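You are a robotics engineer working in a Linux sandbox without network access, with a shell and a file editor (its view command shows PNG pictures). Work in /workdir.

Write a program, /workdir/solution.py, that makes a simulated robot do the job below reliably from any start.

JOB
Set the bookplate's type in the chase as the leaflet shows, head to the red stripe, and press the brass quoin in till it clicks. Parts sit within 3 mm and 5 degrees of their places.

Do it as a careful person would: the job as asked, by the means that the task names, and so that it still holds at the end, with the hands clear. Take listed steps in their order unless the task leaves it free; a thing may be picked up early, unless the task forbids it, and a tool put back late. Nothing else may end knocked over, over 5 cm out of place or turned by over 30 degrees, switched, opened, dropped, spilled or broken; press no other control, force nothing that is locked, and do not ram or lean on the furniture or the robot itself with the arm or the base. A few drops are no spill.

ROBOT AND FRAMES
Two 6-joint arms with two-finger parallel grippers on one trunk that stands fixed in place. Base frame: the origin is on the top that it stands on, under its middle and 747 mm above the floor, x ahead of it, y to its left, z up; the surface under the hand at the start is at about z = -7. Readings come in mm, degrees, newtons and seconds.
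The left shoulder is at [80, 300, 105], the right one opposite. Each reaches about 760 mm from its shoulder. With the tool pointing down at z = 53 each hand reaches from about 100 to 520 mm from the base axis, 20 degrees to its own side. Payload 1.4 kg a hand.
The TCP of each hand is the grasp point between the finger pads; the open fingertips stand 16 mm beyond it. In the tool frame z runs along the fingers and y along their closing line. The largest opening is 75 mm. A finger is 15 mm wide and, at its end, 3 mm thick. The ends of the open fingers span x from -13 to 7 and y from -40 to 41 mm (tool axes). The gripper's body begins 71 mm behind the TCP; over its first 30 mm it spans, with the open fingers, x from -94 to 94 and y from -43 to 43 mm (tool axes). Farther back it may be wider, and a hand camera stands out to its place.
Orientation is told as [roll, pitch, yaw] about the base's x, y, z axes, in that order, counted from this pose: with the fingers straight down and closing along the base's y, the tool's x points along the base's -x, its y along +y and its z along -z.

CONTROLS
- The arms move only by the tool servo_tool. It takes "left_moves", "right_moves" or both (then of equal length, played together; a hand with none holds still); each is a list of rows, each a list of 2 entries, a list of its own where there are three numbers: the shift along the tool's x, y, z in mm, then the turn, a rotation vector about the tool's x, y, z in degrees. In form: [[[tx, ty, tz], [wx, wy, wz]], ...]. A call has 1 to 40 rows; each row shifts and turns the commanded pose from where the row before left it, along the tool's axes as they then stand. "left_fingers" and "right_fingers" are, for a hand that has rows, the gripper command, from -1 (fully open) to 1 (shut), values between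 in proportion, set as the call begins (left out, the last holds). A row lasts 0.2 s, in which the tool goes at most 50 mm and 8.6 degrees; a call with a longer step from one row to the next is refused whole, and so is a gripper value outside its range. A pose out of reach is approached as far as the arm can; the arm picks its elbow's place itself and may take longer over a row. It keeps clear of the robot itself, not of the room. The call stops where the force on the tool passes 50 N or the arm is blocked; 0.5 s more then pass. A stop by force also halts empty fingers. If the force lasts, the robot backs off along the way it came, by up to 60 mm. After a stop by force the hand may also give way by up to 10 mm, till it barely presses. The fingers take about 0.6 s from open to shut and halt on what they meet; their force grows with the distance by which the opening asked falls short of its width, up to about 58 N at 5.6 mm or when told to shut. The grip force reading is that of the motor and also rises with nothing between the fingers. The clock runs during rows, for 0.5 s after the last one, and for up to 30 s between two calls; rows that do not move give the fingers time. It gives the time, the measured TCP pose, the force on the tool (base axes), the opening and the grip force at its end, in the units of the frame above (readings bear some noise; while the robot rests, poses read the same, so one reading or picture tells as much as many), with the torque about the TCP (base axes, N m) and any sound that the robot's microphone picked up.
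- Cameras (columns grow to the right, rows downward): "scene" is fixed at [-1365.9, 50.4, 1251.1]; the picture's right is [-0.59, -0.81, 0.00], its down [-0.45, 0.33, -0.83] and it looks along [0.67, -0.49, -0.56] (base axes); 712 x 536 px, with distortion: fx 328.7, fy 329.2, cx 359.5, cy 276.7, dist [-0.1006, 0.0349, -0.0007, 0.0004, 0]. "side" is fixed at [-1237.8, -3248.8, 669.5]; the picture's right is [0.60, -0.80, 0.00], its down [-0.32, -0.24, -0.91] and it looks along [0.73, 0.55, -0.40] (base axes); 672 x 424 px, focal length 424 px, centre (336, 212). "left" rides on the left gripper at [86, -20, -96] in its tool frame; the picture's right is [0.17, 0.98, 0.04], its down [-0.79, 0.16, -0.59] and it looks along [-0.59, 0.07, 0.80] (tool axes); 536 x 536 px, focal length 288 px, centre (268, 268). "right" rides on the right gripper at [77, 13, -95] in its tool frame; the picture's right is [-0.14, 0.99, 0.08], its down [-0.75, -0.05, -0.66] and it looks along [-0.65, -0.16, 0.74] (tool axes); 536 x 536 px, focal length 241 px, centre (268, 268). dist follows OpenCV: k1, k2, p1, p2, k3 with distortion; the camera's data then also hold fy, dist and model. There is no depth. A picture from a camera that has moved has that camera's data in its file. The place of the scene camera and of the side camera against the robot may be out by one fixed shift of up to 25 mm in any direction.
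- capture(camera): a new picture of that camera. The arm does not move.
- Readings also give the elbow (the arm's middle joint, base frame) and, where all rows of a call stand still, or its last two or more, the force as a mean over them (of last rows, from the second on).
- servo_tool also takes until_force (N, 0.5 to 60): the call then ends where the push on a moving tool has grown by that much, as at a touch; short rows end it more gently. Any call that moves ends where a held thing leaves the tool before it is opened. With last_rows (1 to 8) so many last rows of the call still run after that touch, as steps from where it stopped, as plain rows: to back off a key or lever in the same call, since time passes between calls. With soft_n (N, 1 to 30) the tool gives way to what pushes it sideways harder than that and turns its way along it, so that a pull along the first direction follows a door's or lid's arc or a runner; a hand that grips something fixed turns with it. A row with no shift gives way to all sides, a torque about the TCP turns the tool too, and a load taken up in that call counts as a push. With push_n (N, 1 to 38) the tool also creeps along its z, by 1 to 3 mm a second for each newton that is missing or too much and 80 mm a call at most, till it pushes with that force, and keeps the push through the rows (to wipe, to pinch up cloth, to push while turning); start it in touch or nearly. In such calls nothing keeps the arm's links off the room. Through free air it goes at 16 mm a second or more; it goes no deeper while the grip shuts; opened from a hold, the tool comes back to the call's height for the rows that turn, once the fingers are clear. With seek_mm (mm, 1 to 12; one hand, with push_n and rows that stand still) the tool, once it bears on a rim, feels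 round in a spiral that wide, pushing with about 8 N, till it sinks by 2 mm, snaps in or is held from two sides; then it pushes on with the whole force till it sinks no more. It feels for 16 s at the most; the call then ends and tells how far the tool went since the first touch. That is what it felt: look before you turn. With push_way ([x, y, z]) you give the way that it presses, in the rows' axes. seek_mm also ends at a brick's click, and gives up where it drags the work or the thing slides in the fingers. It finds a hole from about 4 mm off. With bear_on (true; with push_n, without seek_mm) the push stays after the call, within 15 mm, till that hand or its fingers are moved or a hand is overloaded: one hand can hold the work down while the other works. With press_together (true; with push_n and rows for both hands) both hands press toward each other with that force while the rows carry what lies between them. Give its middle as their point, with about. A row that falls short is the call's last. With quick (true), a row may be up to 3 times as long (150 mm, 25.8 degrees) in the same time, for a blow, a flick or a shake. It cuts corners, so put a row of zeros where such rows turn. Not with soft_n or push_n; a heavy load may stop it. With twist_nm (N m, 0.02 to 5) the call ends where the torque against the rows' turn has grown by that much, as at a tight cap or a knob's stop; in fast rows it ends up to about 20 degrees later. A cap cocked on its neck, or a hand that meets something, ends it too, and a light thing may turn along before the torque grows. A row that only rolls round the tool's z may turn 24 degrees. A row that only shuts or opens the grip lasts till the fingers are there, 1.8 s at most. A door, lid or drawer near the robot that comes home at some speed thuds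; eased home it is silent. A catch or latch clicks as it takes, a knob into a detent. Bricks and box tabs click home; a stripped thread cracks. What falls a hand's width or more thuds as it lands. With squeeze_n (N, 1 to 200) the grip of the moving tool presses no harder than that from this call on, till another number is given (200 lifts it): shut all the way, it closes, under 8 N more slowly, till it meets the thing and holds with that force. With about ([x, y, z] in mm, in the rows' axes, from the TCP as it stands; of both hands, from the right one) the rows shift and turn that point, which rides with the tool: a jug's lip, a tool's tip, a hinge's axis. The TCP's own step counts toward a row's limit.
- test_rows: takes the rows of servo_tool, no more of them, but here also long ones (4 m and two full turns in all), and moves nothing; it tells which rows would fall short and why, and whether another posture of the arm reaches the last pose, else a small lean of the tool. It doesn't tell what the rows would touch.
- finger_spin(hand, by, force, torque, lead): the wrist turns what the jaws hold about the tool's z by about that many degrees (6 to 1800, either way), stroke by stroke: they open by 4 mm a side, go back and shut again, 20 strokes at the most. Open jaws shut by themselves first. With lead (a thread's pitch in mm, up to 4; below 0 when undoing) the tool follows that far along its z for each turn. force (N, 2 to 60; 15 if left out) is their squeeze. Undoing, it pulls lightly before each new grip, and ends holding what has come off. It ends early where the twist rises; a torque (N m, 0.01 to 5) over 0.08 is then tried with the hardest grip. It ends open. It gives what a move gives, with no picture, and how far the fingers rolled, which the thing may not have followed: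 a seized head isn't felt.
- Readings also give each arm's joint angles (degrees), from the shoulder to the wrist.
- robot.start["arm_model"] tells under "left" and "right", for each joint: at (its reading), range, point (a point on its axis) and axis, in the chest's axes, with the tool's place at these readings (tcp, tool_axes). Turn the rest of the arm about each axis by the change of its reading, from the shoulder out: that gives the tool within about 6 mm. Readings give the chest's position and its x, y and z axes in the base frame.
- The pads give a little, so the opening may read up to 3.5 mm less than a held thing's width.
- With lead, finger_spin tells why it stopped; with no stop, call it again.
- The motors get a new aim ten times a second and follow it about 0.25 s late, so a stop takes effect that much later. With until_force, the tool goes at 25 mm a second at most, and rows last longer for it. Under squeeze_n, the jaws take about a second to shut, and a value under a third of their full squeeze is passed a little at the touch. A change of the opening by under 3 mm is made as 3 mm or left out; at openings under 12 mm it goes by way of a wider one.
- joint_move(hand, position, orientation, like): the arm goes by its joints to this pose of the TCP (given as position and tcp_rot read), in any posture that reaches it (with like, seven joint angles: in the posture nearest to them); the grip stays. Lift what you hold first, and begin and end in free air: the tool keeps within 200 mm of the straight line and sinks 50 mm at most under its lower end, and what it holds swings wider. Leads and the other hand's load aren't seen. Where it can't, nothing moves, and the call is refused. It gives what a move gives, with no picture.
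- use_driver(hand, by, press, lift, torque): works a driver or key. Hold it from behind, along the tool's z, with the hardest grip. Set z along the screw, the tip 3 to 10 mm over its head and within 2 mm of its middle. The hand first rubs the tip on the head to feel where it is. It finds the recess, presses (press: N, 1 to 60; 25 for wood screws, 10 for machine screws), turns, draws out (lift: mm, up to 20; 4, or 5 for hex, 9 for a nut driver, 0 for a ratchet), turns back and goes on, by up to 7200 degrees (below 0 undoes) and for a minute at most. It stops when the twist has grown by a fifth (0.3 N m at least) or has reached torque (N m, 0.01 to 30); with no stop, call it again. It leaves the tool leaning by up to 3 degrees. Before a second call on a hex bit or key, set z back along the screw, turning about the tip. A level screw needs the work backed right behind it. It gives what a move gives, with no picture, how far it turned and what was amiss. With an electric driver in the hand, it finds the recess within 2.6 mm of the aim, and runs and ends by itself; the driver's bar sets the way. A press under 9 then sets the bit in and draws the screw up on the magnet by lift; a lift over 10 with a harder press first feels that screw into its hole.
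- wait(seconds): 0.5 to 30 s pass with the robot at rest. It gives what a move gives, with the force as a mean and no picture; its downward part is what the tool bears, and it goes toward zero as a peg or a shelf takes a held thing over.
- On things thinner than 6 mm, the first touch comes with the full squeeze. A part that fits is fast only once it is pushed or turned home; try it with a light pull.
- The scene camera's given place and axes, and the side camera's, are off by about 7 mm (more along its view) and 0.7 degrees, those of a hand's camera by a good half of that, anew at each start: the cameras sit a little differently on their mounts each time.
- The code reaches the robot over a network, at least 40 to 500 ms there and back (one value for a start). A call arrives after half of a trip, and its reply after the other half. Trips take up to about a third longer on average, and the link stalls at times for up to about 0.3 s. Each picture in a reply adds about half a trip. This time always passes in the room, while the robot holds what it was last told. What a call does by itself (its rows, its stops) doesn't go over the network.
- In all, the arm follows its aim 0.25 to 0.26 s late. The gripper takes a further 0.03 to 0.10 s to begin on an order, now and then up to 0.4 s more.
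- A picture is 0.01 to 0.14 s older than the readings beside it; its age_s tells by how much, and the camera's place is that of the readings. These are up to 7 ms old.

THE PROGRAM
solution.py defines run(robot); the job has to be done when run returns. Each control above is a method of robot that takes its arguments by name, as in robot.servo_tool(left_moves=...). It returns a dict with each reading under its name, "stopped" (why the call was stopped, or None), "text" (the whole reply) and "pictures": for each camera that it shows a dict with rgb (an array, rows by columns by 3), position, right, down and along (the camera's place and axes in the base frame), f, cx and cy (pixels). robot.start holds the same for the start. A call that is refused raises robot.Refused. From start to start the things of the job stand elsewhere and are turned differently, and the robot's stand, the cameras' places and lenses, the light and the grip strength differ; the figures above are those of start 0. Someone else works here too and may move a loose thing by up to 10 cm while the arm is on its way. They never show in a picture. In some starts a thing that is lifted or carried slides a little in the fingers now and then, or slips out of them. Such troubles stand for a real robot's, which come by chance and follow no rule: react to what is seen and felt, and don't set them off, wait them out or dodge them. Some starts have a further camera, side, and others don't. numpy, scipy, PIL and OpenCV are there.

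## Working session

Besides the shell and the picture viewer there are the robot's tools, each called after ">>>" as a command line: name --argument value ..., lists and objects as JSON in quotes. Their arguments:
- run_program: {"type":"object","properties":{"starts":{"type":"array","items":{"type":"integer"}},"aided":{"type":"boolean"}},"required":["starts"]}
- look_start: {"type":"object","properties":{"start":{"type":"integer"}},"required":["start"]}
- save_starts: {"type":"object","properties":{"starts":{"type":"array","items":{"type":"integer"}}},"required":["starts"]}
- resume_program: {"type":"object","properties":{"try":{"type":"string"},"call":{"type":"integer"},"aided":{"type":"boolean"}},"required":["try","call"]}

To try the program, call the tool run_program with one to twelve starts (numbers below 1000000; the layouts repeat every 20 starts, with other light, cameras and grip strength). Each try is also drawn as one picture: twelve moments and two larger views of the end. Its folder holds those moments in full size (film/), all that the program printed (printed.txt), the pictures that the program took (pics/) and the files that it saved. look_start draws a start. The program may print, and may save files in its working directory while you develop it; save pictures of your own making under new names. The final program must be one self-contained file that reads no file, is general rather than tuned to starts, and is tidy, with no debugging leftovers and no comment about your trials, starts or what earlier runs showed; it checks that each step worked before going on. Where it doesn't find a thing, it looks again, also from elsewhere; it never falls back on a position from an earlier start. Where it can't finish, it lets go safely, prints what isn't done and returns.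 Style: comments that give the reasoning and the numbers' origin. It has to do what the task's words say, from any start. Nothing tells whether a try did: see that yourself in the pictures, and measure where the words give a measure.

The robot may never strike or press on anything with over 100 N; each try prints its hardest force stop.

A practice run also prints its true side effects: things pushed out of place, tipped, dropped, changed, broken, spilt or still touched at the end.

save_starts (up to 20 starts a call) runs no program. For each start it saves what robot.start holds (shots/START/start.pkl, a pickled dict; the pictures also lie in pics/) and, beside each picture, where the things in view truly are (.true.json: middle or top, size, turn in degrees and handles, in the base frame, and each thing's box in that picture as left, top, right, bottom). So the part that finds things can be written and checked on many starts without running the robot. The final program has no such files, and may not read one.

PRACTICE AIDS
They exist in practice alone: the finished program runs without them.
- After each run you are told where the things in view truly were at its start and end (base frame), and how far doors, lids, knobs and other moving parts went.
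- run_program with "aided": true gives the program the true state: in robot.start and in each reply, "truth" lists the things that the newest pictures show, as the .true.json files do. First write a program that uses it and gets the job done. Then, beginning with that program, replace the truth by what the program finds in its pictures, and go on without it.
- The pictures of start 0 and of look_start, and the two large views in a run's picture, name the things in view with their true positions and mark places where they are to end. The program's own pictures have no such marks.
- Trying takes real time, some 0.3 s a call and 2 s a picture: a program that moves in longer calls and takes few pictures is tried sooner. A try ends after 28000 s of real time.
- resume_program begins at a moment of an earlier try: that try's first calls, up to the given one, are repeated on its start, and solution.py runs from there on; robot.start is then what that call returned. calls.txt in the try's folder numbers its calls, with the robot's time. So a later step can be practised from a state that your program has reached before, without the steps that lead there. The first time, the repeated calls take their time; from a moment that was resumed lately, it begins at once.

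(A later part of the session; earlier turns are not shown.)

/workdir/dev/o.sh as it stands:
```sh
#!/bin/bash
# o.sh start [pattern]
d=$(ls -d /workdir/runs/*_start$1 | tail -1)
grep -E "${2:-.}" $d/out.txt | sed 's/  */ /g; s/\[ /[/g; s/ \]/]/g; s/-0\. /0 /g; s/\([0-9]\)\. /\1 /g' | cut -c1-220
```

>>> run_program --starts '[7000,7001,7002,7003,7004,7005,7006,7007,7008,7009,7010,7011]'

```text
start 7000: the program ran to its end; ended at 826 s after 487 calls; force stops 0; side effects: none; picture: runs/039_start7000/film.png
truly, at the start (base frame, mm): type chase middle [335.0, -98.0, 4.0], turned -75.0 degrees; letter e block middle [199.0, 121.0, 4.0], turned 127.0 degrees; star block middle [231.0, -312.0, 4.0], turned -127.0 degrees; letter i block middle [399.0, 266.0, 4.0], turned -26.0 degrees; letter b block middle [121.0, 164.0, 4.0], turned 69.0 degrees; letter r block middle [296.0, 286.0, 4.0], turned -86.0 degrees; letter i block middle [509.0, -332.0, 4.0], turned -60.0 degrees; letter s block middle [139.0, -81.0, 4.0], turned -153.0 degrees; wooden reglet middle [380.0, -218.0, 3.0], turned -159.0 degrees; metal furniture bar middle [521.0, -210.0, 3.0], turned -74.0 degrees; spring quoin middle [454.0, -38.0, 1.0], turned 106.0 degrees; letter f block middle [334.0, 217.0, 9.0], turned -77.0 degrees; letter p block middle [329.0, 160.0, 4.0], turned -103.0 degrees; linen cloth middle [414.0, -525.0, 14.0], its own corners [[384.0, -521.0, -6.0], [329.0, -613.0, 9.0], [532.0, -549.0, -6.0], [430.0, -457.0, -6.0]], 25% lying open; bookplate leaflet middle [582.0, 69.0, 116.0], turned -77.0 degrees; sample book leaflet middle [493.0, 230.0, -239.0], turned -51.0 degrees
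truly, at the end (base frame, mm): type chase middle [335.0, -98.0, 4.0], turned -75.0 degrees; star block middle [380.0, -128.0, 14.0], turned -75.0 degrees; letter e block middle [373.0, -100.0, 14.0], turned -75.0 degrees; letter l block middle [344.0, -145.0, 14.0], turned -75.0 degrees; letter b block middle [334.0, -111.0, 14.0], turned -75.0 degrees; letter r block middle [328.0, -87.0, 14.0], turned -75.0 degrees; letter i block middle [339.0, -129.0, 14.0], turned 105.0 degrees; letter s block middle [318.0, -52.0, 14.0], turned -75.0 degrees; wooden reglet middle [351.0, -94.0, 13.0], turned -75.0 degrees; metal furniture bar middle [308.0, -105.0, 13.0], turned 105.0 degrees; spring quoin middle [293.0, -110.0, 19.0], turned 105.0 degrees; letter p block middle [329.0, 160.0, 4.0], turned -103.0 degrees; linen cloth middle [414.0, -525.0, 14.0], its own corners [[384.0, -521.0, -6.0], [329.0, -613.0, 9.0], [532.0, -549.0, -6.0], [430.0, -457.0, -6.0]], 25% lying open
Looking again, because the left arm stopped in row 19 (left hand): the held thing left the tool; the commanded pose is now the measured one.

start 7001: the program ran to its end; ended at 938 s after 530 calls; force stops 0; side effects: none; picture: runs/039_start7001/film.png
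truly, at the start (base frame, mm): type chase middle [168.0, -9.0, 2.0], turned -88.0 degrees; star block middle [444.0, -257.0, 1.0], turned -143.0 degrees; letter e block middle [304.0, 237.0, 1.0], turned -42.0 degrees; letter x block middle [234.0, 421.0, 1.0], turned -132.0 degrees; star block middle [23.0, 455.0, 1.0], turned -97.0 degrees; letter l block middle [355.0, 524.0, 1.0], turned 161.0 degrees; letter i block middle [158.0, 169.0, 1.0], turned -150.0 degrees; letter b block middle [340.0, 376.0, 1.0], turned -21.0 degrees; letter r block middle [369.0, 104.0, 1.0], turned -114.0 degrees; letter s block middle [395.0, -222.0, 1.0], turned -27.0 degrees; wooden reglet middle [309.0, 101.0, 0.0], turned 95.0 degrees; metal furniture bar middle [270.0, -197.0, 0.0], turned -83.0 degrees; spring quoin middle [381.0, -138.0, -2.0], turned 153.0 degrees; letter p block middle [382.0, 273.0, 7.0], turned -109.0 degrees; marble bookend middle [477.0, -435.0, 58.0], turned -49.0 degrees; bookplate leaflet middle [535.0, 175.0, 127.0], turned -90.0 degrees
truly, at the end (base frame, mm): type chase middle [169.0, -9.0, 2.0], turned -88.0 degrees; star block middle [204.0, 34.0, 12.0], turned -88.0 degrees; letter e block middle [205.0, -20.0, 12.0], turned -88.0 degrees; letter x block middle [205.0, 4.0, 12.0], turned -88.0 degrees; star block middle [206.0, -49.0, 12.0], turned 92.0 degrees; letter l block middle [166.0, -57.0, 12.0], turned -88.0 degrees; letter i block middle [164.0, 24.0, 12.0], turned 92.0 degrees; letter b block middle [165.0, -21.0, 12.0], turned -88.0 degrees; letter r block middle [164.0, 4.0, 12.0], turned -88.0 degrees; letter i block middle [166.0, -40.0, 12.0], turned -88.0 degrees; letter s block middle [163.0, 40.0, 12.0], turned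 -88.0 degrees; wooden reglet middle [185.0, -8.0, 10.0], turned 92.0 degrees; metal furniture bar middle [141.0, -10.0, 10.0], turned 92.0 degrees; spring quoin middle [124.0, -10.0, 17.0], turned -88.0 degrees; linen cloth middle [259.0, -368.0, 11.0], its own corners [[230.0, -359.0, -9.0], [159.0, -439.0, 7.0], [370.0, -414.0, -9.0], [287.0, -305.0, -9.0]], 25% lying open; marble bookend middle [477.0, -435.0, 58.0], turned -49.0 degrees
Looking again, because the B is not where it was.

start 7002: the program ran to its end; ended at 904 s after 534 calls; force stops 0; side effects: none; picture: runs/039_start7002/film.png
truly, at the start (base frame, mm): type chase middle [357.0, -32.0, 10.0], turned 167.0 degrees; star block middle [367.0, 95.0, 10.0], turned 162.0 degrees; letter e block middle [445.0, -280.0, 10.0], turned -85.0 degrees; letter x block middle [333.0, 321.0, 10.0], turned -74.0 degrees; letter l block middle [525.0, 222.0, 10.0], turned 178.0 degrees; letter i block middle [234.0, 73.0, 10.0], turned 155.0 degrees; letter b block middle [285.0, 189.0, 10.0], turned 78.0 degrees; letter r block middle [481.0, -328.0, 10.0], turned 8.0 degrees; letter s block middle [531.0, 322.0, 10.0], turned 65.0 degrees; wooden reglet middle [144.0, -223.0, 8.0], turned 143.0 degrees; metal furniture bar middle [299.0, -248.0, 8.0], turned -103.0 degrees; spring quoin middle [407.0, -201.0, 6.0], turned -51.0 degrees; letter f block middle [447.0, 259.0, 15.0], turned -102.0 degrees; letter p block middle [397.0, 192.0, 11.0], turned -45.0 degrees; linen cloth middle [224.0, -435.0, 19.0], its own corners [[198.0, -420.0, -1.0], [110.0, -482.0, 15.0], [322.0, -505.0, -1.0], [266.0, -380.0, -1.0]], 25% lying open; marble bookend middle [511.0, 512.0, 66.0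], turned 145.0 degrees
truly, at the end (base frame, mm): type chase middle [357.0, -32.0, 10.0], turned 167.0 degrees; star block middle [392.0, -79.0, 21.0], turned 167.0 degrees; letter e block middle [336.0, -66.0, 21.0], turned 167.0 degrees; letter x block middle [361.0, -72.0, 21.0], turned 167.0 degrees; star block middle [306.0, -59.0, 21.0], turned 167.0 degrees; letter l block middle [310.0, -16.0, 21.0], turned 167.0 degrees; letter i block middle [392.0, -36.0, 21.0], turned -13.0 degrees; letter b block middle [346.0, -25.0, 21.0], turned 167.0 degrees; letter r block middle [372.0, -31.0, 21.0], turned 167.0 degrees; letter i block middle [327.0, -20.0, 21.0], turned 167.0 degrees; letter s block middle [409.0, -40.0, 21.0], turned 167.0 degrees; wooden reglet middle [354.0, -48.0, 19.0], turned -13.0 degrees; metal furniture bar middle [365.0, -3.0, 19.0], turned 167.0 degrees; spring quoin middle [368.0, 14.0, 26.0], turned 167.0 degrees; linen cloth middle [224.0, -435.0, 19.0], its own corners [[198.0, -420.0, -1.0], [110.0, -482.0, 15.0], [322.0, -505.0, -1.0], [266.0, -380.0, -1.0]], 25% lying open; letter p block middle [397.0, 192.0, 11.0], turned -45.0 degrees
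Looking again, because the leaflet was not found.
Looking again, because the S is not where it was.
Looking again, because the S is not where it was.
Looking again, because the right arm stopped in row 7 (right hand): the held thing left the tool; the commanded pose is now the measured one.

start 7003: the program ran to its end; ended at 779 s after 473 calls; force stops 0; side effects: none; picture: runs/039_start7003/film.png
truly, at the start (base frame, mm): type chase middle [197.0, 12.0, 3.0], turned -92.0 degrees; star block middle [328.0, 270.0, 3.0], turned -92.0 degrees; letter e block middle [365.0, 200.0, 3.0], turned 38.0 degrees; letter x block middle [277.0, -394.0, 3.0], turned -109.0 degrees; star block middle [443.0, 15.0, 3.0], turned 93.0 degrees; letter l block middle [481.0, 117.0, 3.0], turned 159.0 degrees; letter i block middle [439.0, -114.0, 3.0], turned -57.0 degrees; letter b block middle [227.0, 154.0, 3.0], turned -175.0 degrees; letter r block middle [316.0, -219.0, 3.0], turned 66.0 degrees; letter s block middle [232.0, 250.0, 3.0], turned -127.0 degrees; wooden reglet middle [380.0, -416.0, 1.0], turned -144.0 degrees; metal furniture bar middle [389.0, -94.0, 1.0], turned 71.0 degrees; spring quoin middle [233.0, -167.0, -1.0], turned -175.0 degrees; letter f block middle [313.0, 168.0, 3.0], turned -121.0 degrees; letter p block middle [419.0, 72.0, 6.0], turned -83.0 degrees; bookplate leaflet middle [604.0, -141.0, 127.0], turned -101.0 degrees
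truly, at the end (base frame, mm): type chase middle [198.0, 12.0, 3.0], turned -92.0 degrees; star block middle [240.0, 58.0, 15.0], turned 88.0 degrees; letter e block middle [238.0, -3.0, 15.0], turned -92.0 degrees; letter x block middle [239.0, 24.0, 15.0], turned -92.0 degrees; star block middle [237.0, -35.0, 15.0], turned 88.0 degrees; letter l block middle [191.0, -41.0, 15.0], turned -92.0 degrees; letter i block middle [192.0, -22.0, 15.0], turned 88.0 degrees; letter b block middle [192.0, -1.0, 15.0], turned -92.0 degrees; letter r block middle [193.0, 28.0, 15.0], turned -92.0 degrees; wooden reglet middle [216.0, 12.0, 13.0], turned -92.0 degrees; metal furniture bar middle [166.0, 14.0, 13.0], turned 88.0 degrees; spring quoin middle [147.0, 14.0, 21.0], turned -92.0 degrees; letter f block middle [313.0, 168.0, 3.0], turned -121.0 degrees; linen cloth middle [242.0, -552.0, 12.0], its own corners [[215.0, -539.0, -9.0], [133.0, -608.0, 7.0], [346.0, -614.0, -9.0], [280.0, -493.0, -9.0]], 25% lying open; letter p block middle [419.0, 72.0, 6.0], turned -83.0 degrees; marble bookend middle [525.0, -603.0, 58.0], turned 42.0 degrees

start 7004: the program ran to its end; ended at 758 s after 486 calls; force stops 0; side effects: none; picture: runs/039_start7004/film.png
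truly, at the start (base frame, mm): type chase middle [307.0, -78.0, 11.0], turned -105.0 degrees; star block middle [325.0, 304.0, 10.0], turned 167.0 degrees; letter e block middle [404.0, 221.0, 10.0], turned 179.0 degrees; letter x block middle [315.0, 93.0, 10.0], turned 28.0 degrees; star block middle [344.0, -257.0, 10.0], turned -51.0 degrees; letter l block middle [379.0, -358.0, 10.0], turned 92.0 degrees; letter b block middle [452.0, -49.0, 10.0], turned -172.0 degrees; letter s block middle [468.0, 37.0, 10.0], turned -12.0 degrees; wooden reglet middle [36.0, -80.0, 9.0], turned 169.0 degrees; metal furniture bar middle [257.0, -429.0, 9.0], turned 12.0 degrees; spring quoin middle [283.0, -302.0, 7.0], turned -103.0 degrees; letter f block middle [388.0, 160.0, 11.0], turned -113.0 degrees; spray bottle middle [528.0, 320.0, 133.0], turned -20.0 degrees; letter p block middle [406.0, 91.0, 9.0], turned -74.0 degrees; bookplate leaflet middle [598.0, -92.0, 122.0], turned -102.0 degrees; linen cloth middle [168.0, -532.0, 19.0], its own corners [[142.0, -516.0, -1.0], [53.0, -575.0, 15.0], [264.0, -605.0, -1.0], [212.0, -478.0, -1.0]], 25% lying open
truly, at the end (base frame, mm): type chase middle [307.0, -78.0, 11.0], turned -105.0 degrees; star block middle [334.0, -133.0, 22.0], turned 75.0 degrees; letter e block middle [342.0, -102.0, 22.0], turned -105.0 degrees; letter x block middle [349.0, -76.0, 22.0], turned -105.0 degrees; star block middle [358.0, -44.0, 22.0], turned 75.0 degrees; letter l block middle [288.0, -130.0, 22.0], turned -105.0 degrees; letter i block middle [312.0, -42.0, 22.0], turned 75.0 degrees; letter b block middle [299.0, -90.0, 22.0], turned -105.0 degrees; letter r block middle [306.0, -63.0, 22.0], turned -105.0 degrees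; letter i block middle [293.0, -111.0, 22.0], turned -105.0 degrees; letter s block middle [316.0, -24.0, 22.0], turned -105.0 degrees; wooden reglet middle [324.0, -82.0, 20.0], turned -105.0 degrees; metal furniture bar middle [276.0, -70.0, 20.0], turned -105.0 degrees; spring quoin middle [259.0, -65.0, 28.0], turned -105.0 degrees; linen cloth middle [168.0, -532.0, 19.0], its own corners [[142.0, -516.0, -1.0], [53.0, -575.0, 15.0], [264.0, -605.0, -1.0], [212.0, -478.0, -1.0]], 25% lying open; spray bottle middle [528.0, 320.0, 133.0], turned -20.0 degrees

start 7005: the program ran to its end; ended at 1131 s after 589 calls; force stops 0; side effects: none; picture: runs/039_start7005/film.png
truly, at the start (base frame, mm): type chase middle [358.0, 73.0, 3.0], turned 174.0 degrees; star block middle [218.0, 340.0, 3.0], turned 122.0 degrees; letter e block middle [170.0, 191.0, 3.0], turned -116.0 degrees; letter x block middle [174.0, -216.0, 3.0], turned 154.0 degrees; letter l block middle [341.0, -64.0, 3.0], turned 163.0 degrees; letter i block middle [441.0, 456.0, 3.0], turned 23.0 degrees; letter b block middle [196.0, 107.0, 3.0], turned 22.0 degrees; letter r block middle [135.0, 399.0, 3.0], turned 150.0 degrees; letter i block middle [318.0, -253.0, 3.0], turned 62.0 degrees; letter s block middle [367.0, 366.0, 3.0], turned 170.0 degrees; wooden reglet middle [400.0, -164.0, 2.0], turned -94.0 degrees; spring quoin middle [620.0, -131.0, -1.0], turned 136.0 degrees; letter p block middle [404.0, 238.0, 8.0], turned -137.0 degrees; linen cloth middle [326.0, -387.0, 12.0], its own corners [[297.0, -378.0, -9.0], [228.0, -460.0, 7.0], [439.0, -430.0, -9.0], [353.0, -322.0, -9.0]], 25% lying open; letter f block middle [288.0, 382.0, 3.0],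 turned -67.0 degrees; marble bookend middle [568.0, -295.0, 58.0], turned 140.0 degrees
truly, at the end (base frame, mm): 
Looking again, because the I is not where it was.
Looking again, because the right arm stopped in row 20 (right hand): the held thing left the tool; the commanded pose is now the measured one.
Looking again, because no way was found to take the quoin.
Looking again, because no way was found to take the quoin.
Looking again, because no way was found to take the quoin.
Looking again, because no way was found to take the quoin.
Looking again, because no way was found to take the quoin.
Looking again, because no way was found to take the quoin.
Looking again, because the work makes no headway.
Looking again, because no way was found to take the quoin.
Looking again, because no way was found to take the quoin.
Looking again, because no way was found to take the quoin.
Looking again, because no way was found to take the quoin.
Looking again, because no way was found to take the quoin.
Not done, because no way was found to take the quoin. Still to be set: quoin.

start 7006: the program ran to its end; ended at 975 s after 544 calls; force stops 0; side effects: none; picture: runs/039_start7006/film.png
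truly, at the start (base frame, mm): type chase middle [295.0, -90.0, 7.0], turned 5.0 degrees; star block middle [269.0, -287.0, 6.0], turned 156.0 degrees; letter e block middle [331.0, 274.0, 6.0], turned 134.0 degrees; letter x block middle [173.0, -173.0, 6.0], turned 38.0 degrees; star block middle [369.0, 199.0, 6.0], turned -128.0 degrees; letter l block middle [8.0, 134.0, 6.0], turned -59.0 degrees; letter i block middle [228.0, 56.0, 6.0], turned 151.0 degrees; letter b block middle [228.0, 155.0, 6.0], turned -43.0 degrees; letter r block middle [274.0, 355.0, 6.0], turned -51.0 degrees; letter i block middle [352.0, -252.0, 6.0], turned 157.0 degrees; letter s block middle [484.0, 235.0, 6.0], turned 103.0 degrees; wooden reglet middle [334.0, -377.0, 5.0], turned 54.0 degrees; metal furniture bar middle [613.0, -327.0, 5.0], turned 14.0 degrees; spring quoin middle [422.0, -389.0, 3.0], turned 124.0 degrees; letter f block middle [327.0, 162.0, 13.0], turned -121.0 degrees; glue bottle middle [561.0, 405.0, 83.0], turned -133.0 degrees
truly, at the end (base frame, mm): type chase middle [295.0, -90.0, 7.0], turned 5.0 degrees; star block middle [332.0, -51.0, 16.0], turned -175.0 degrees; letter e block middle [304.0, -54.0, 16.0], turned 5.0 degrees; letter x block middle [280.0, -56.0, 16.0], turned 5.0 degrees; star block middle [251.0, -58.0, 16.0], turned -175.0 degrees; letter l block middle [342.0, -91.0, 16.0], turned 5.0 degrees; letter b block middle [307.0, -94.0, 16.0], turned 5.0 degrees; letter r block middle [282.0, -95.0, 16.0], turned 5.0 degrees; letter i block middle [325.0, -92.0, 16.0], turned -175.0 degrees; wooden reglet middle [293.0, -75.0, 15.0], turned 5.0 degrees; metal furniture bar middle [297.0, -118.0, 15.0], turned -176.0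 degrees; spring quoin middle [298.0, -134.0, 22.0], turned -176.0 degrees; marble bookend middle [182.0, -541.0, 63.0], turned 159.0 degrees; letter f block middle [327.0, 162.0, 13.0], turned -121.0 degrees; linen cloth middle [391.0, -532.0, 17.0], its own corners [[361.0, -527.0, -4.0], [302.0, -615.0, 12.0], [508.0, -562.0, -4.0], [411.0, -465.0, -4.0]], 25% lying open; letter p block middle [409.0, 126.0, 8.0], turned -94.0 degrees
Looking again, because the right arm stopped in row 4 (right hand): the held thing left the tool; the commanded pose is now the measured one.

start 7007: the program ran to its end; ended at 867 s after 459 calls; force stops 0; side effects: none; picture: runs/039_start7007/film.png
truly, at the start (base frame, mm): type chase middle [358.0, -100.0, 6.0], turned -85.0 degrees; star block middle [267.0, 37.0, 6.0], turned 147.0 degrees; letter e block middle [205.0, -41.0, 6.0], turned -62.0 degrees; letter x block middle [370.0, 161.0, 6.0], turned -10.0 degrees; star block middle [175.0, 87.0, 6.0], turned 19.0 degrees; letter l block middle [264.0, 271.0, 6.0], turned -7.0 degrees; letter i block middle [361.0, 30.0, 6.0], turned 57.0 degrees; letter b block middle [294.0, -307.0, 6.0], turned 31.0 degrees; letter r block middle [474.0, -409.0, 6.0], turned -75.0 degrees; letter i block middle [208.0, 185.0, 6.0], turned 3.0 degrees; letter s block middle [345.0, 88.0, 6.0], turned 19.0 degrees; wooden reglet middle [206.0, -207.0, 4.0], turned 171.0 degrees; metal furniture bar middle [398.0, -259.0, 4.0], turned -18.0 degrees; spring quoin middle [578.0, -349.0, 2.0], turned 82.0 degrees; letter f block middle [265.0, 180.0, 12.0], turned -137.0 degrees; letter p block middle [420.0, 104.0, 5.0], turned -32.0 degrees
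truly, at the end (base frame, mm): type chase middle [358.0, -100.0, 6.0], turned -85.0 degrees; star block middle [392.0, -52.0, 16.0], turned 95.0 degrees; letter e block middle [398.0, -110.0, 16.0], turned -85.0 degrees; letter x block middle [395.0, -84.0, 16.0], turned -85.0 degrees; star block middle [401.0, -140.0, 16.0], turned -85.0 degrees; letter l block middle [359.0, -151.0, 16.0], turned -85.0 degrees; letter i block middle [357.0, -133.0, 16.0], turned 95.0 degrees; letter b block middle [355.0, -113.0, 16.0], turned -85.0 degrees; letter r block middle [353.0, -87.0, 16.0], turned -85.0 degrees; letter i block middle [351.0, -66.0, 16.0], turned -85.0 degrees; letter s block middle [349.0, -48.0, 16.0], turned -85.0 degrees; wooden reglet middle [375.0, -98.0, 15.0], turned -85.0 degrees; metal furniture bar middle [328.0, -103.0, 15.0], turned 95.0 degrees; spring quoin middle [311.0, -105.0, 22.0], turned -85.0 degrees; letter f block middle [265.0, 180.0, 12.0], turned -137.0 degrees; linen cloth middle [404.0, -552.0, 15.0], its own corners [[374.0, -547.0, -5.0], [316.0, -637.0, 10.0], [521.0, -580.0, -5.0], [422.0, -485.0, -5.0]], 25% lying open
Looking again, because the star is not where it was.
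Looking again, because the right arm stopped in row 5 (right hand): the held thing left the tool; the commanded pose is now the measured one.

start 7008: the program ran to its end; ended at 839 s after 512 calls; force stops 0; side effects: none; picture: runs/039_start7008/film.png
truly, at the start (base frame, mm): type chase middle [355.0, -144.0, 7.0], turned 1.0 degrees; star block middle [251.0, -3.0, 6.0], turned 172.0 degrees; letter e block middle [122.0, 233.0, 6.0], turned -164.0 degrees; letter x block middle [147.0, 168.0, 6.0], turned -144.0 degrees; star block middle [362.0, -386.0, 6.0], turned -71.0 degrees; letter l block middle [124.0, -193.0, 6.0], turned 124.0 degrees; letter i block middle [353.0, 255.0, 6.0], turned 92.0 degrees; letter b block middle [418.0, 181.0, 6.0], turned 120.0 degrees; letter r block middle [218.0, 125.0, 6.0], turned 112.0 degrees; letter i block middle [402.0, 33.0, 6.0], turned 21.0 degrees; letter s block middle [94.0, -5.0, 6.0], turned -3.0 degrees; wooden reglet middle [229.0, -394.0, 5.0], turned 3.0 degrees; metal furniture bar middle [178.0, -45.0, 5.0], turned -57.0 degrees; spring quoin middle [425.0, -311.0, 3.0], turned -71.0 degrees; letter f block middle [325.0, 158.0, 7.0], turned -109.0 degrees; letter p block middle [445.0, 130.0, 7.0], turned -148.0 degrees
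truly, at the end (base frame, mm): type chase middle [355.0, -144.0, 7.0], turned 1.0 degrees; star block middle [312.0, -109.0, 17.0], turned -179.0 degrees; letter e block middle [367.0, -107.0, 17.0], turned 1.0 degrees; letter x block middle [343.0, -108.0, 17.0], turned 1.0 degrees; star block middle [396.0, -107.0, 17.0], turned 1.0 degrees; letter l block middle [404.0, -147.0, 17.0], turned 1.0 degrees; letter i block middle [322.0, -149.0, 17.0], turned 1.0 degrees; letter b block middle [368.0, -148.0, 17.0], turned 1.0 degrees; letter r block middle [342.0, -149.0, 17.0], turned 1.0 degrees; letter i block middle [386.0, -148.0, 17.0], turned 1.0 degrees; letter s block middle [305.0, -150.0, 17.0], turned 1.0 degrees; wooden reglet middle [355.0, -128.0, 15.0], turned 1.0 degrees; metal furniture bar middle [356.0, -173.0, 15.0], turned -179.0 degrees; spring quoin middle [357.0, -189.0, 22.0], turned -178.0 degrees; linen cloth middle [316.0, -533.0, 16.0], its own corners [[287.0, -524.0, -4.0], [217.0, -606.0, 12.0], [428.0, -577.0, -4.0], [343.0, -469.0, -4.0]], 25% lying open; letter f block middle [325.0, 158.0, 7.0], turned -109.0 degrees

start 7009: the program ran to its end; ended at 705 s after 421 calls; force stops 0; side effects: none; picture: runs/039_start7009/film.png
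truly, at the start (base frame, mm): type chase middle [397.0, 37.0, 8.0], turned -96.0 degrees; star block middle [417.0, 192.0, 8.0], turned 59.0 degrees; letter e block middle [321.0, 249.0, 8.0], turned -39.0 degrees; letter x block middle [484.0, 320.0, 8.0], turned 26.0 degrees; star block middle [532.0, -240.0, 8.0], turned -34.0 degrees; letter l block middle [271.0, 350.0, 8.0], turned 30.0 degrees; letter i block middle [332.0, 416.0, 8.0], turned 168.0 degrees; letter b block middle [405.0, 444.0, 8.0], turned -126.0 degrees; letter r block middle [510.0, 155.0, 8.0], turned -50.0 degrees; letter s block middle [219.0, -11.0, 8.0], turned 99.0 degrees; wooden reglet middle [152.0, -144.0, 6.0], turned 40.0 degrees; metal furniture bar middle [382.0, -139.0, 6.0], turned 37.0 degrees; spring quoin middle [295.0, -234.0, 4.0], turned -107.0 degrees; letter f block middle [416.0, 322.0, 8.0], turned -100.0 degrees; letter p block middle [437.0, 259.0, 8.0], turned -117.0 degrees; linen cloth middle [269.0, -377.0, 17.0], its own corners [[242.0, -364.0, -3.0], [158.0, -431.0, 13.0], [371.0, -441.0, -3.0], [307.0, -319.0, -3.0]], 25% lying open
truly, at the end (base frame, mm): type chase middle [397.0, 37.0, 8.0], turned -96.0 degrees; star block middle [439.0, 77.0, 18.0], turned -96.0 degrees; letter e block middle [433.0, 20.0, 18.0], turned -96.0 degrees; letter x block middle [436.0, 45.0, 18.0], turned -96.0 degrees; star block middle [430.0, -10.0, 18.0], turned 84.0 degrees; letter l block middle [387.0, -13.0, 18.0], turned -96.0 degrees; letter i block middle [396.0, 72.0, 18.0], turned 84.0 degrees; letter b block middle [391.0, 25.0, 18.0], turned -96.0 degrees; letter r block middle [394.0, 51.0, 18.0], turned -96.0 degrees; letter i block middle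 [389.0, 5.0, 18.0], turned 84.0 degrees; letter s block middle [398.0, 89.0, 18.0], turned -96.0 degrees; wooden reglet middle [413.0, 36.0, 17.0], turned 84.0 degrees; metal furniture bar middle [367.0, 40.0, 17.0], turned 84.0 degrees; spring quoin middle [350.0, 42.0, 24.0], turned -96.0 degrees; linen cloth middle [269.0, -377.0, 17.0], its own corners [[242.0, -364.0, -3.0], [158.0, -431.0, 13.0], [371.0, -441.0, -3.0], [307.0, -319.0, -3.0]], 25% lying open; glue bottle middle [156.0, 512.0, 84.0], turned 146.0 degrees

start 7010: the program ran to its end; ended at 807 s after 495 calls; force stops 0; side effects: none; picture: runs/039_start7010/film.png
truly, at the start (base frame, mm): type chase middle [337.0, -7.0, 3.0], turned -77.0 degrees; star block middle [397.0, 249.0, 3.0], turned -9.0 degrees; letter e block middle [402.0, -150.0, 3.0], turned 84.0 degrees; letter x block middle [122.0, -146.0, 3.0], turned 117.0 degrees; star block middle [449.0, 206.0, 3.0], turned 170.0 degrees; letter l block middle [279.0, 349.0, 3.0], turned 43.0 degrees; letter i block middle [434.0, 311.0, 3.0], turned 46.0 degrees; letter b block middle [284.0, 261.0, 3.0], turned -158.0 degrees; letter r block middle [467.0, 76.0, 3.0], turned 11.0 degrees; letter i block middle [170.0, -217.0, 3.0], turned -172.0 degrees; letter s block middle [303.0, 115.0, 3.0], turned 138.0 degrees; wooden reglet middle [140.0, -79.0, 1.0], turned 177.0 degrees; metal furniture bar middle [375.0, -302.0, 1.0], turned 14.0 degrees; spring quoin middle [370.0, -221.0, -1.0], turned 21.0 degrees; letter f block middle [331.0, 201.0, 3.0], turned -33.0 degrees; letter p block middle [386.0, 165.0, 2.0], turned -66.0 degrees
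truly, at the end (base frame, mm): type chase middle [337.0, -7.0, 3.0], turned -77.0 degrees; star block middle [365.0, 45.0, 14.0], turned -77.0 degrees; letter e block middle [377.0, -11.0, 14.0], turned -77.0 degrees; letter x block middle [372.0, 13.0, 14.0], turned -77.0 degrees; star block middle [384.0, -41.0, 14.0], turned 103.0 degrees; letter l block middle [344.0, -58.0, 14.0], turned -77.0 degrees; letter i block middle [340.0, -40.0, 14.0], turned -77.0 degrees; letter b block middle [336.0, -21.0, 14.0], turned -77.0 degrees; letter r block middle [330.0, 6.0, 14.0], turned -77.0 degrees; letter i block middle [325.0, 26.0, 14.0], turned -77.0 degrees; letter s block middle [321.0, 43.0, 14.0], turned -77.0 degrees; wooden reglet middle [354.0, -3.0, 12.0], turned -77.0 degrees; metal furniture bar middle [308.0, -14.0, 12.0], turned 103.0 degrees; spring quoin middle [291.0, -17.0, 19.0], turned 103.0 degrees; glue bottle middle [240.0, 510.0, 79.0], turned 125.0 degrees; letter f block middle [331.0, 201.0, 3.0], turned -33.0 degrees

start 7011: the program ran to its end; ended at 1137 s after 584 calls; force stops 0; side effects: none; picture: runs/039_start7011/film.png
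truly, at the start (base frame, mm): type chase middle [302.0, -68.0, 4.0], turned 8.0 degrees; letter e block middle [94.0, -170.0, 3.0], turned 27.0 degrees; letter x block middle [241.0, 80.0, 3.0], turned 49.0 degrees; star block middle [451.0, -164.0, 3.0], turned -17.0 degrees; letter l block middle [218.0, -266.0, 3.0], turned 148.0 degrees; letter i block middle [365.0, 381.0, 3.0], turned -114.0 degrees; letter b block middle [310.0, 311.0, 3.0], turned 12.0 degrees; letter r block middle [400.0, 117.0, 3.0], turned -147.0 degrees; letter i block middle [241.0, 412.0, 3.0], turned 22.0 degrees; letter s block middle [191.0, 165.0, 3.0], turned 19.0 degrees; wooden reglet middle [101.0, 19.0, 2.0], turned -86.0 degrees; metal furniture bar middle [450.0, -294.0, 2.0], turned 54.0 degrees; spring quoin middle [445.0, -40.0, 0.0], turned -85.0 degrees; letter p block middle [385.0, 245.0, 2.0], turned -123.0 degrees; linen cloth middle [362.0, -457.0, 12.0], its own corners [[332.0, -451.0, -8.0], [272.0, -540.0, 7.0], [478.0, -488.0, -8.0], [382.0, -390.0, -8.0]], 25% lying open; letter f block middle [236.0, 203.0, 8.0], turned -62.0 degrees
truly, at the end (base frame, mm): type chase middle [302.0, -68.0, 4.0], turned 8.0 degrees; letter e block middle [310.0, -25.0, 15.0], turned 8.0 degrees; letter x block middle [283.0, -29.0, 15.0], turned 8.0 degrees; star block middle [249.0, -34.0, 15.0], turned 8.0 degrees; letter r block middle [288.0, -75.0, 15.0], turned 8.0 degrees; letter i block middle [338.0, -68.0, 15.0], turned 8.0 degrees; letter s block middle [247.0, -81.0, 15.0], turned 8.0 degrees; wooden reglet middle [299.0, -50.0, 14.0], turned -172.0 degrees; metal furniture bar middle [307.0, -101.0, 14.0], turned 9.0 degrees; spring quoin middle [310.0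, -118.0, 21.0], turned -172.0 degrees; letter f block middle [236.0, 203.0, 8.0], turned -62.0 degrees; linen cloth middle [362.0, -457.0, 12.0], its own corners [[332.0, -451.0, -8.0], [272.0, -540.0, 7.0], [478.0, -488.0, -8.0], [382.0, -390.0, -8.0]], 25% lying open; letter p block middle [385.0, 245.0, 2.0], turned -123.0 degrees; glue bottle middle [344.0, 562.0, 79.0], turned 47.0 degrees; marble bookend middle [496.0, 516.0, 59.0], turned -92.0 degrees
Looking again, because the I is not where it was.
Looking again, because the R is not where it was.
Looking again, because the B is not where it was.
```

View /workdir/runs/039_start7005/film.png

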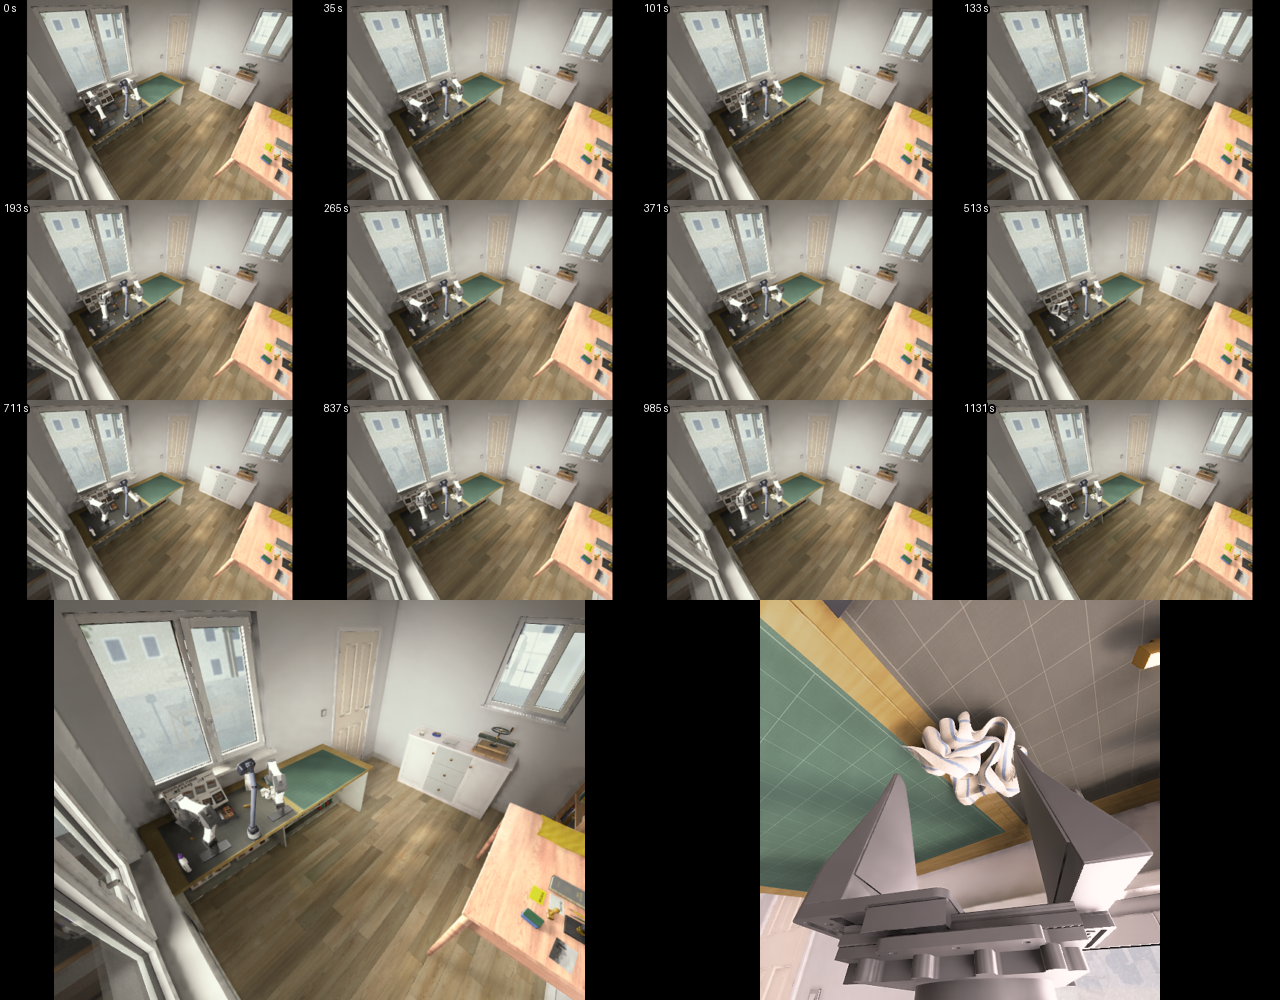

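```bash
cd /workdir/dev && cat sheet2.py; ls ../runs/039_start7005 ; ls ../runs/039_start7005/pics | wc -l; ls ../runs/039_start7005/pics | tail -4; tail -3 ../runs/039_start7005/calls.txt; for s in 105 125 145 165 225 3025 5005; do ./o.sh $s 'plan quoin|shove' 2>/dev/null| cut -c1-90; done
```

```text
import sys,glob,cv2,numpy as np,json
d=sys.argv[1];a,b,size,cols=map(int,sys.argv[2:6])
P=sorted(glob.glob(f'/workdir/runs/{d}/pics/*.png'),key=lambda p:int(p.split('/')[-1].split('_')[0]))
P=[p for p in P if a<=int(p.split('/')[-1].split('_')[0])<=b]
T=[]
for p in P:
    t=cv2.resize(cv2.imread(p)[::-1,::-1],(size,size),interpolation=cv2.INTER_AREA)
    cv2.putText(t,p.split('/')[-1][:5],(3,14),0,0.5,(0,0,255),2);T.append(t)
while len(T)%cols:T.append(0*T[0])
cv2.imwrite('/workdir/dev/pics/last.png',np.vstack([np.hstack(T[i:i+cols]) for i in range(0,len(T),cols)]));print(len(P))
calls.txt
film
film.png
pics
printed.txt
solution.py
432
639_left.json
639_left.png
641_left.json
641_left.png
587 1118.5 s capture
588 1124.7 s servo_tool
589 1130.7 s servo_tool
410 619 shove quoin 22.15 inf
410 619 shove quoin 22.15 inf
413 628 shove quoin 19.63 inf
413 628 shove quoin 19.63 inf
424 657 plan quoin right 7.06 take 2.62 [150 -28.4]
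429 671 plan quoin right 6.84 take 2.4 [150 -28.4]
445 699 plan quoin left 2.97 take 0.66 [150 80.]
463 734 plan quoin left 3.66 take 1.06 [150 80.]
478 762 plan quoin left 0.19 take 0.06 goal
429 736 shove quoin 10.33 inf
429 736 shove quoin 10.33 inf
438 764 plan quoin right 5.87 take 1.08 [388.4 -90.] 0 0 16.0
446 787 plan quoin right 7.44 take 2.64 [388.4 -90.] 0 0 16.0
450 796 plan quoin right 7.34 take 2.54 [388.4 -90.] 0 0 16.0
469 833 plan quoin right 3.16 take 0.64 [170 -100.] 0 0 16.0
486 863 plan quoin left 0.32 take 0.16 goal 0 0 16.0
424 713 shove quoin 10.11 inf
424 713 shove quoin 10.11 inf
434 743 shove quoin 10.36 4.12
434 743 plan quoin right 9.32 take 4.12 [378.38 -90.] 0 0 16.0
436 751 shove quoin 10.36 4.12
436 751 plan quoin right 9.32 take 4.12 [378.38 -90.] 0 0 16.0
447 786 shove quoin 10.29 5.74
447 786 plan quoin right 10.86 take 5.89 [160 -38.38] 0 0 16.0
449 796 shove quoin 10.29 5.74
449 796 plan quoin right 10.86 take 5.89 [160 -38.38] 0 0 16.0
464 833 plan quoin left 3.57 take 0.65 [150 80.] 0 0 16.0
481 873 plan quoin left 0.71 take 0.13 goal 0 0 16.0
441 869 shove quoin 10.77 inf
441 869 shove quoin 10.77 inf
444 881 shove quoin 11.44 inf
444 881 shove quoin 11.44 inf
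450 894 Trouble Trouble('the right arm fell short: None') ['advance', 'bring_on', 'shove',
485 968 shove quoin 10.49 4.33
485 968 plan quoin right 9.53 take 4.33 [378.4 -90.] 0 0 16.0
487 999 shove quoin 10.0 4.28
487 999 plan quoin right 9.48 take 4.28 [378.4 -90.] 0 0 16.0
495 1028 shove quoin 9.99 5.73
495 1028 plan quoin right 10.93 take 5.73 [378.4 -90.] 0 0 16.0
497 1035 shove quoin 9.99 5.73
497 1035 plan quoin right 10.93 take 5.73 [378.4 -90.] 0 0 16.0
513 1076 plan quoin right 3.57 take 0.64 [160 -50.] 0 0 16.0
528 1110 plan quoin left 0.67 take 0.13 goal 0 0 16.0
531 1121 plan quoin left 0.67 take 0.13 goal 0 0 16.0
447 673 shove quoin 10.78 inf
447 673 shove quoin 10.78 inf
459 704 plan quoin right 7.82 take 2.72 [378.39 -90.] 0 0 16.0
463 715 plan quoin right 7.82 take 2.72 [378.39 -90.] 0 0 16.0
481 754 plan quoin right 3.47 take 0.69 [160 -40.] 0 0 16.0
496 782 plan quoin left 0.5 take 0.13 goal 0 0 16.0
499 793 plan quoin left 0.5 take 0.13 goal 0 0 16.0
```

```bash
cd /workdir/dev && python3 sheet2.py 039_start7005 470 580 260 6
```

```text
35
```

View /workdir/dev/pics/last.png

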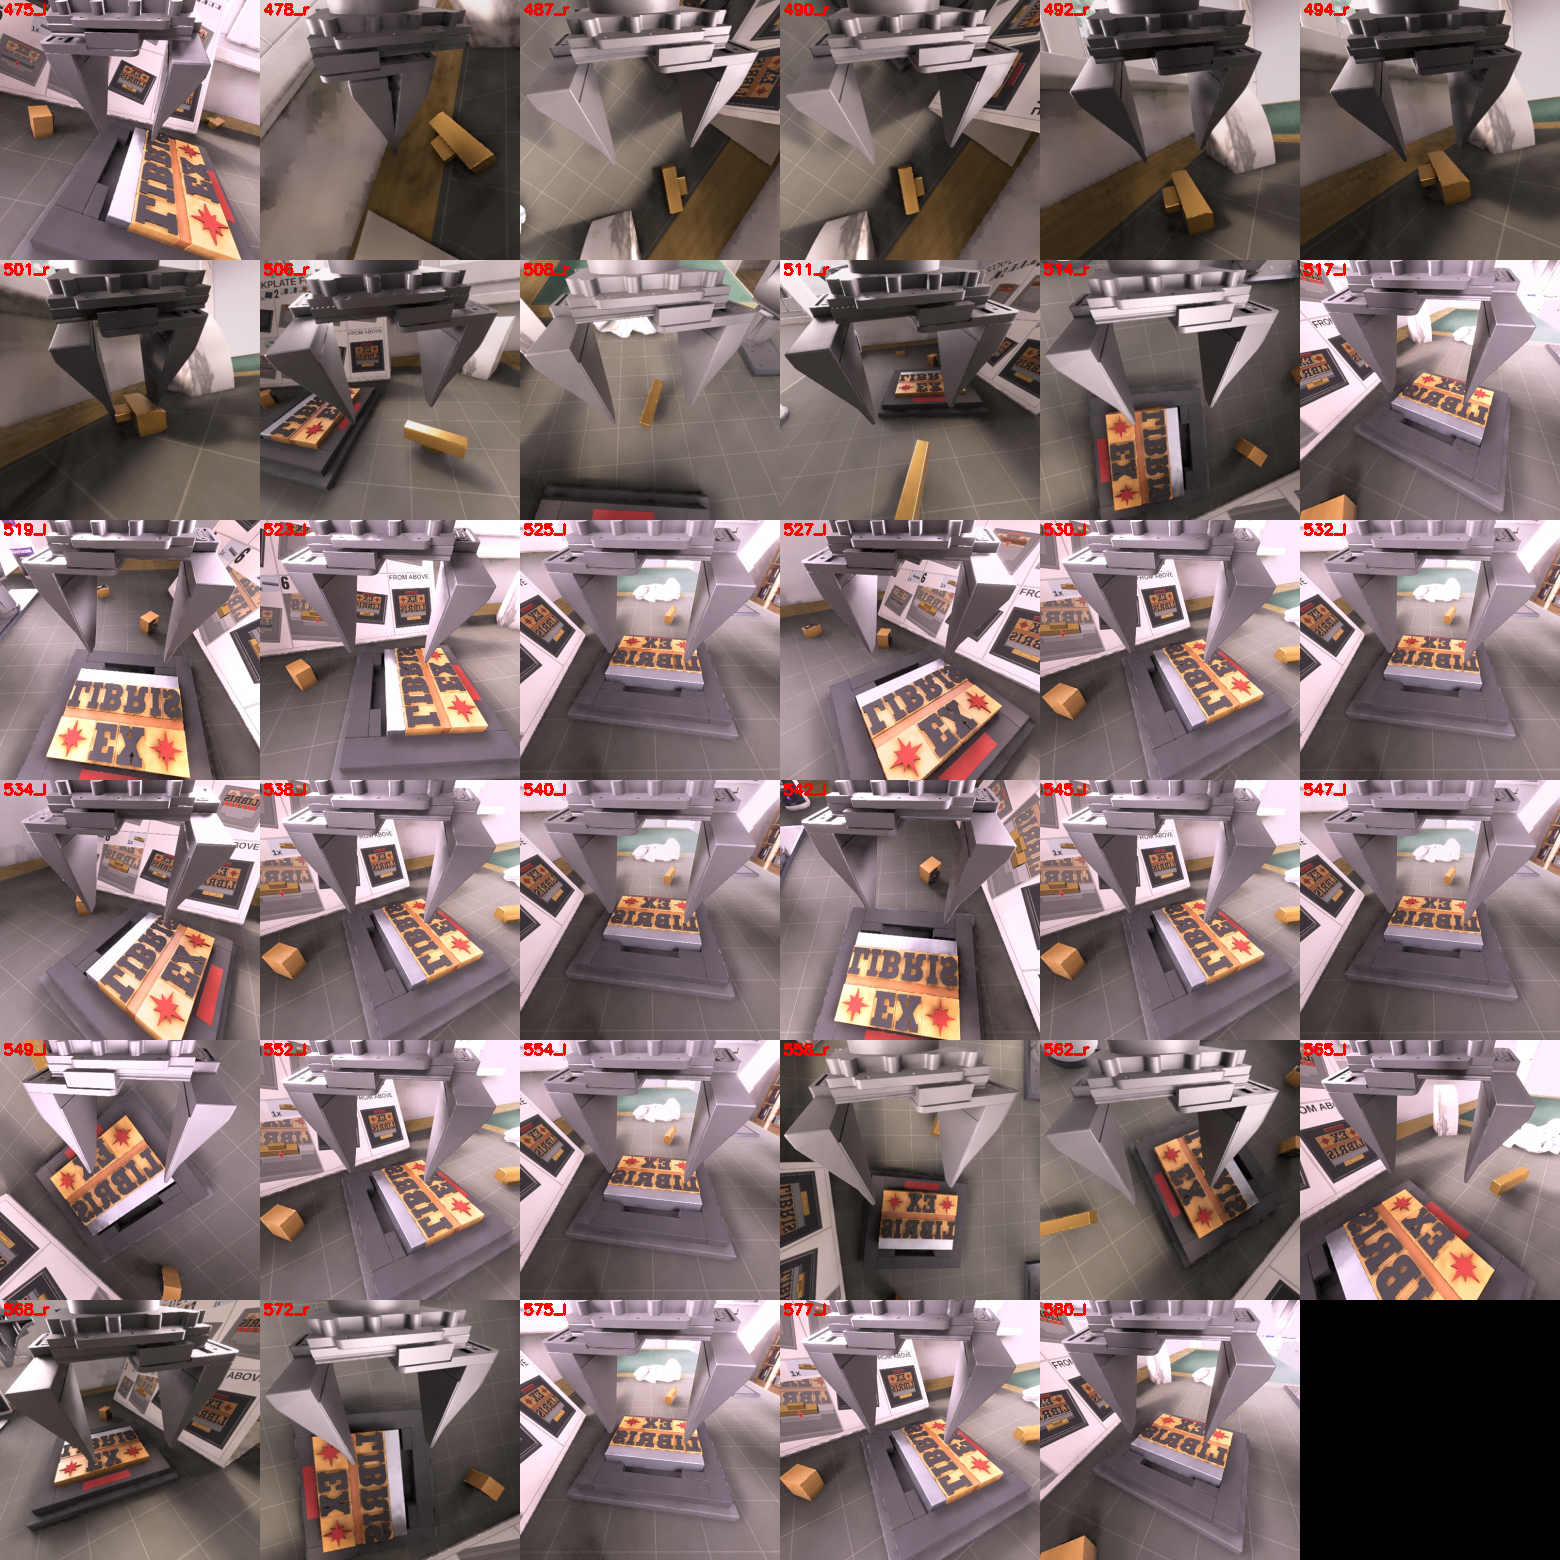

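>>> save_starts --starts '[7005]'

```text
shots/7005: start.pkl, pics/000_scene.true.json, pics/000_right.true.json, pics/000_left.true.json, pics/000_side.true.json
```

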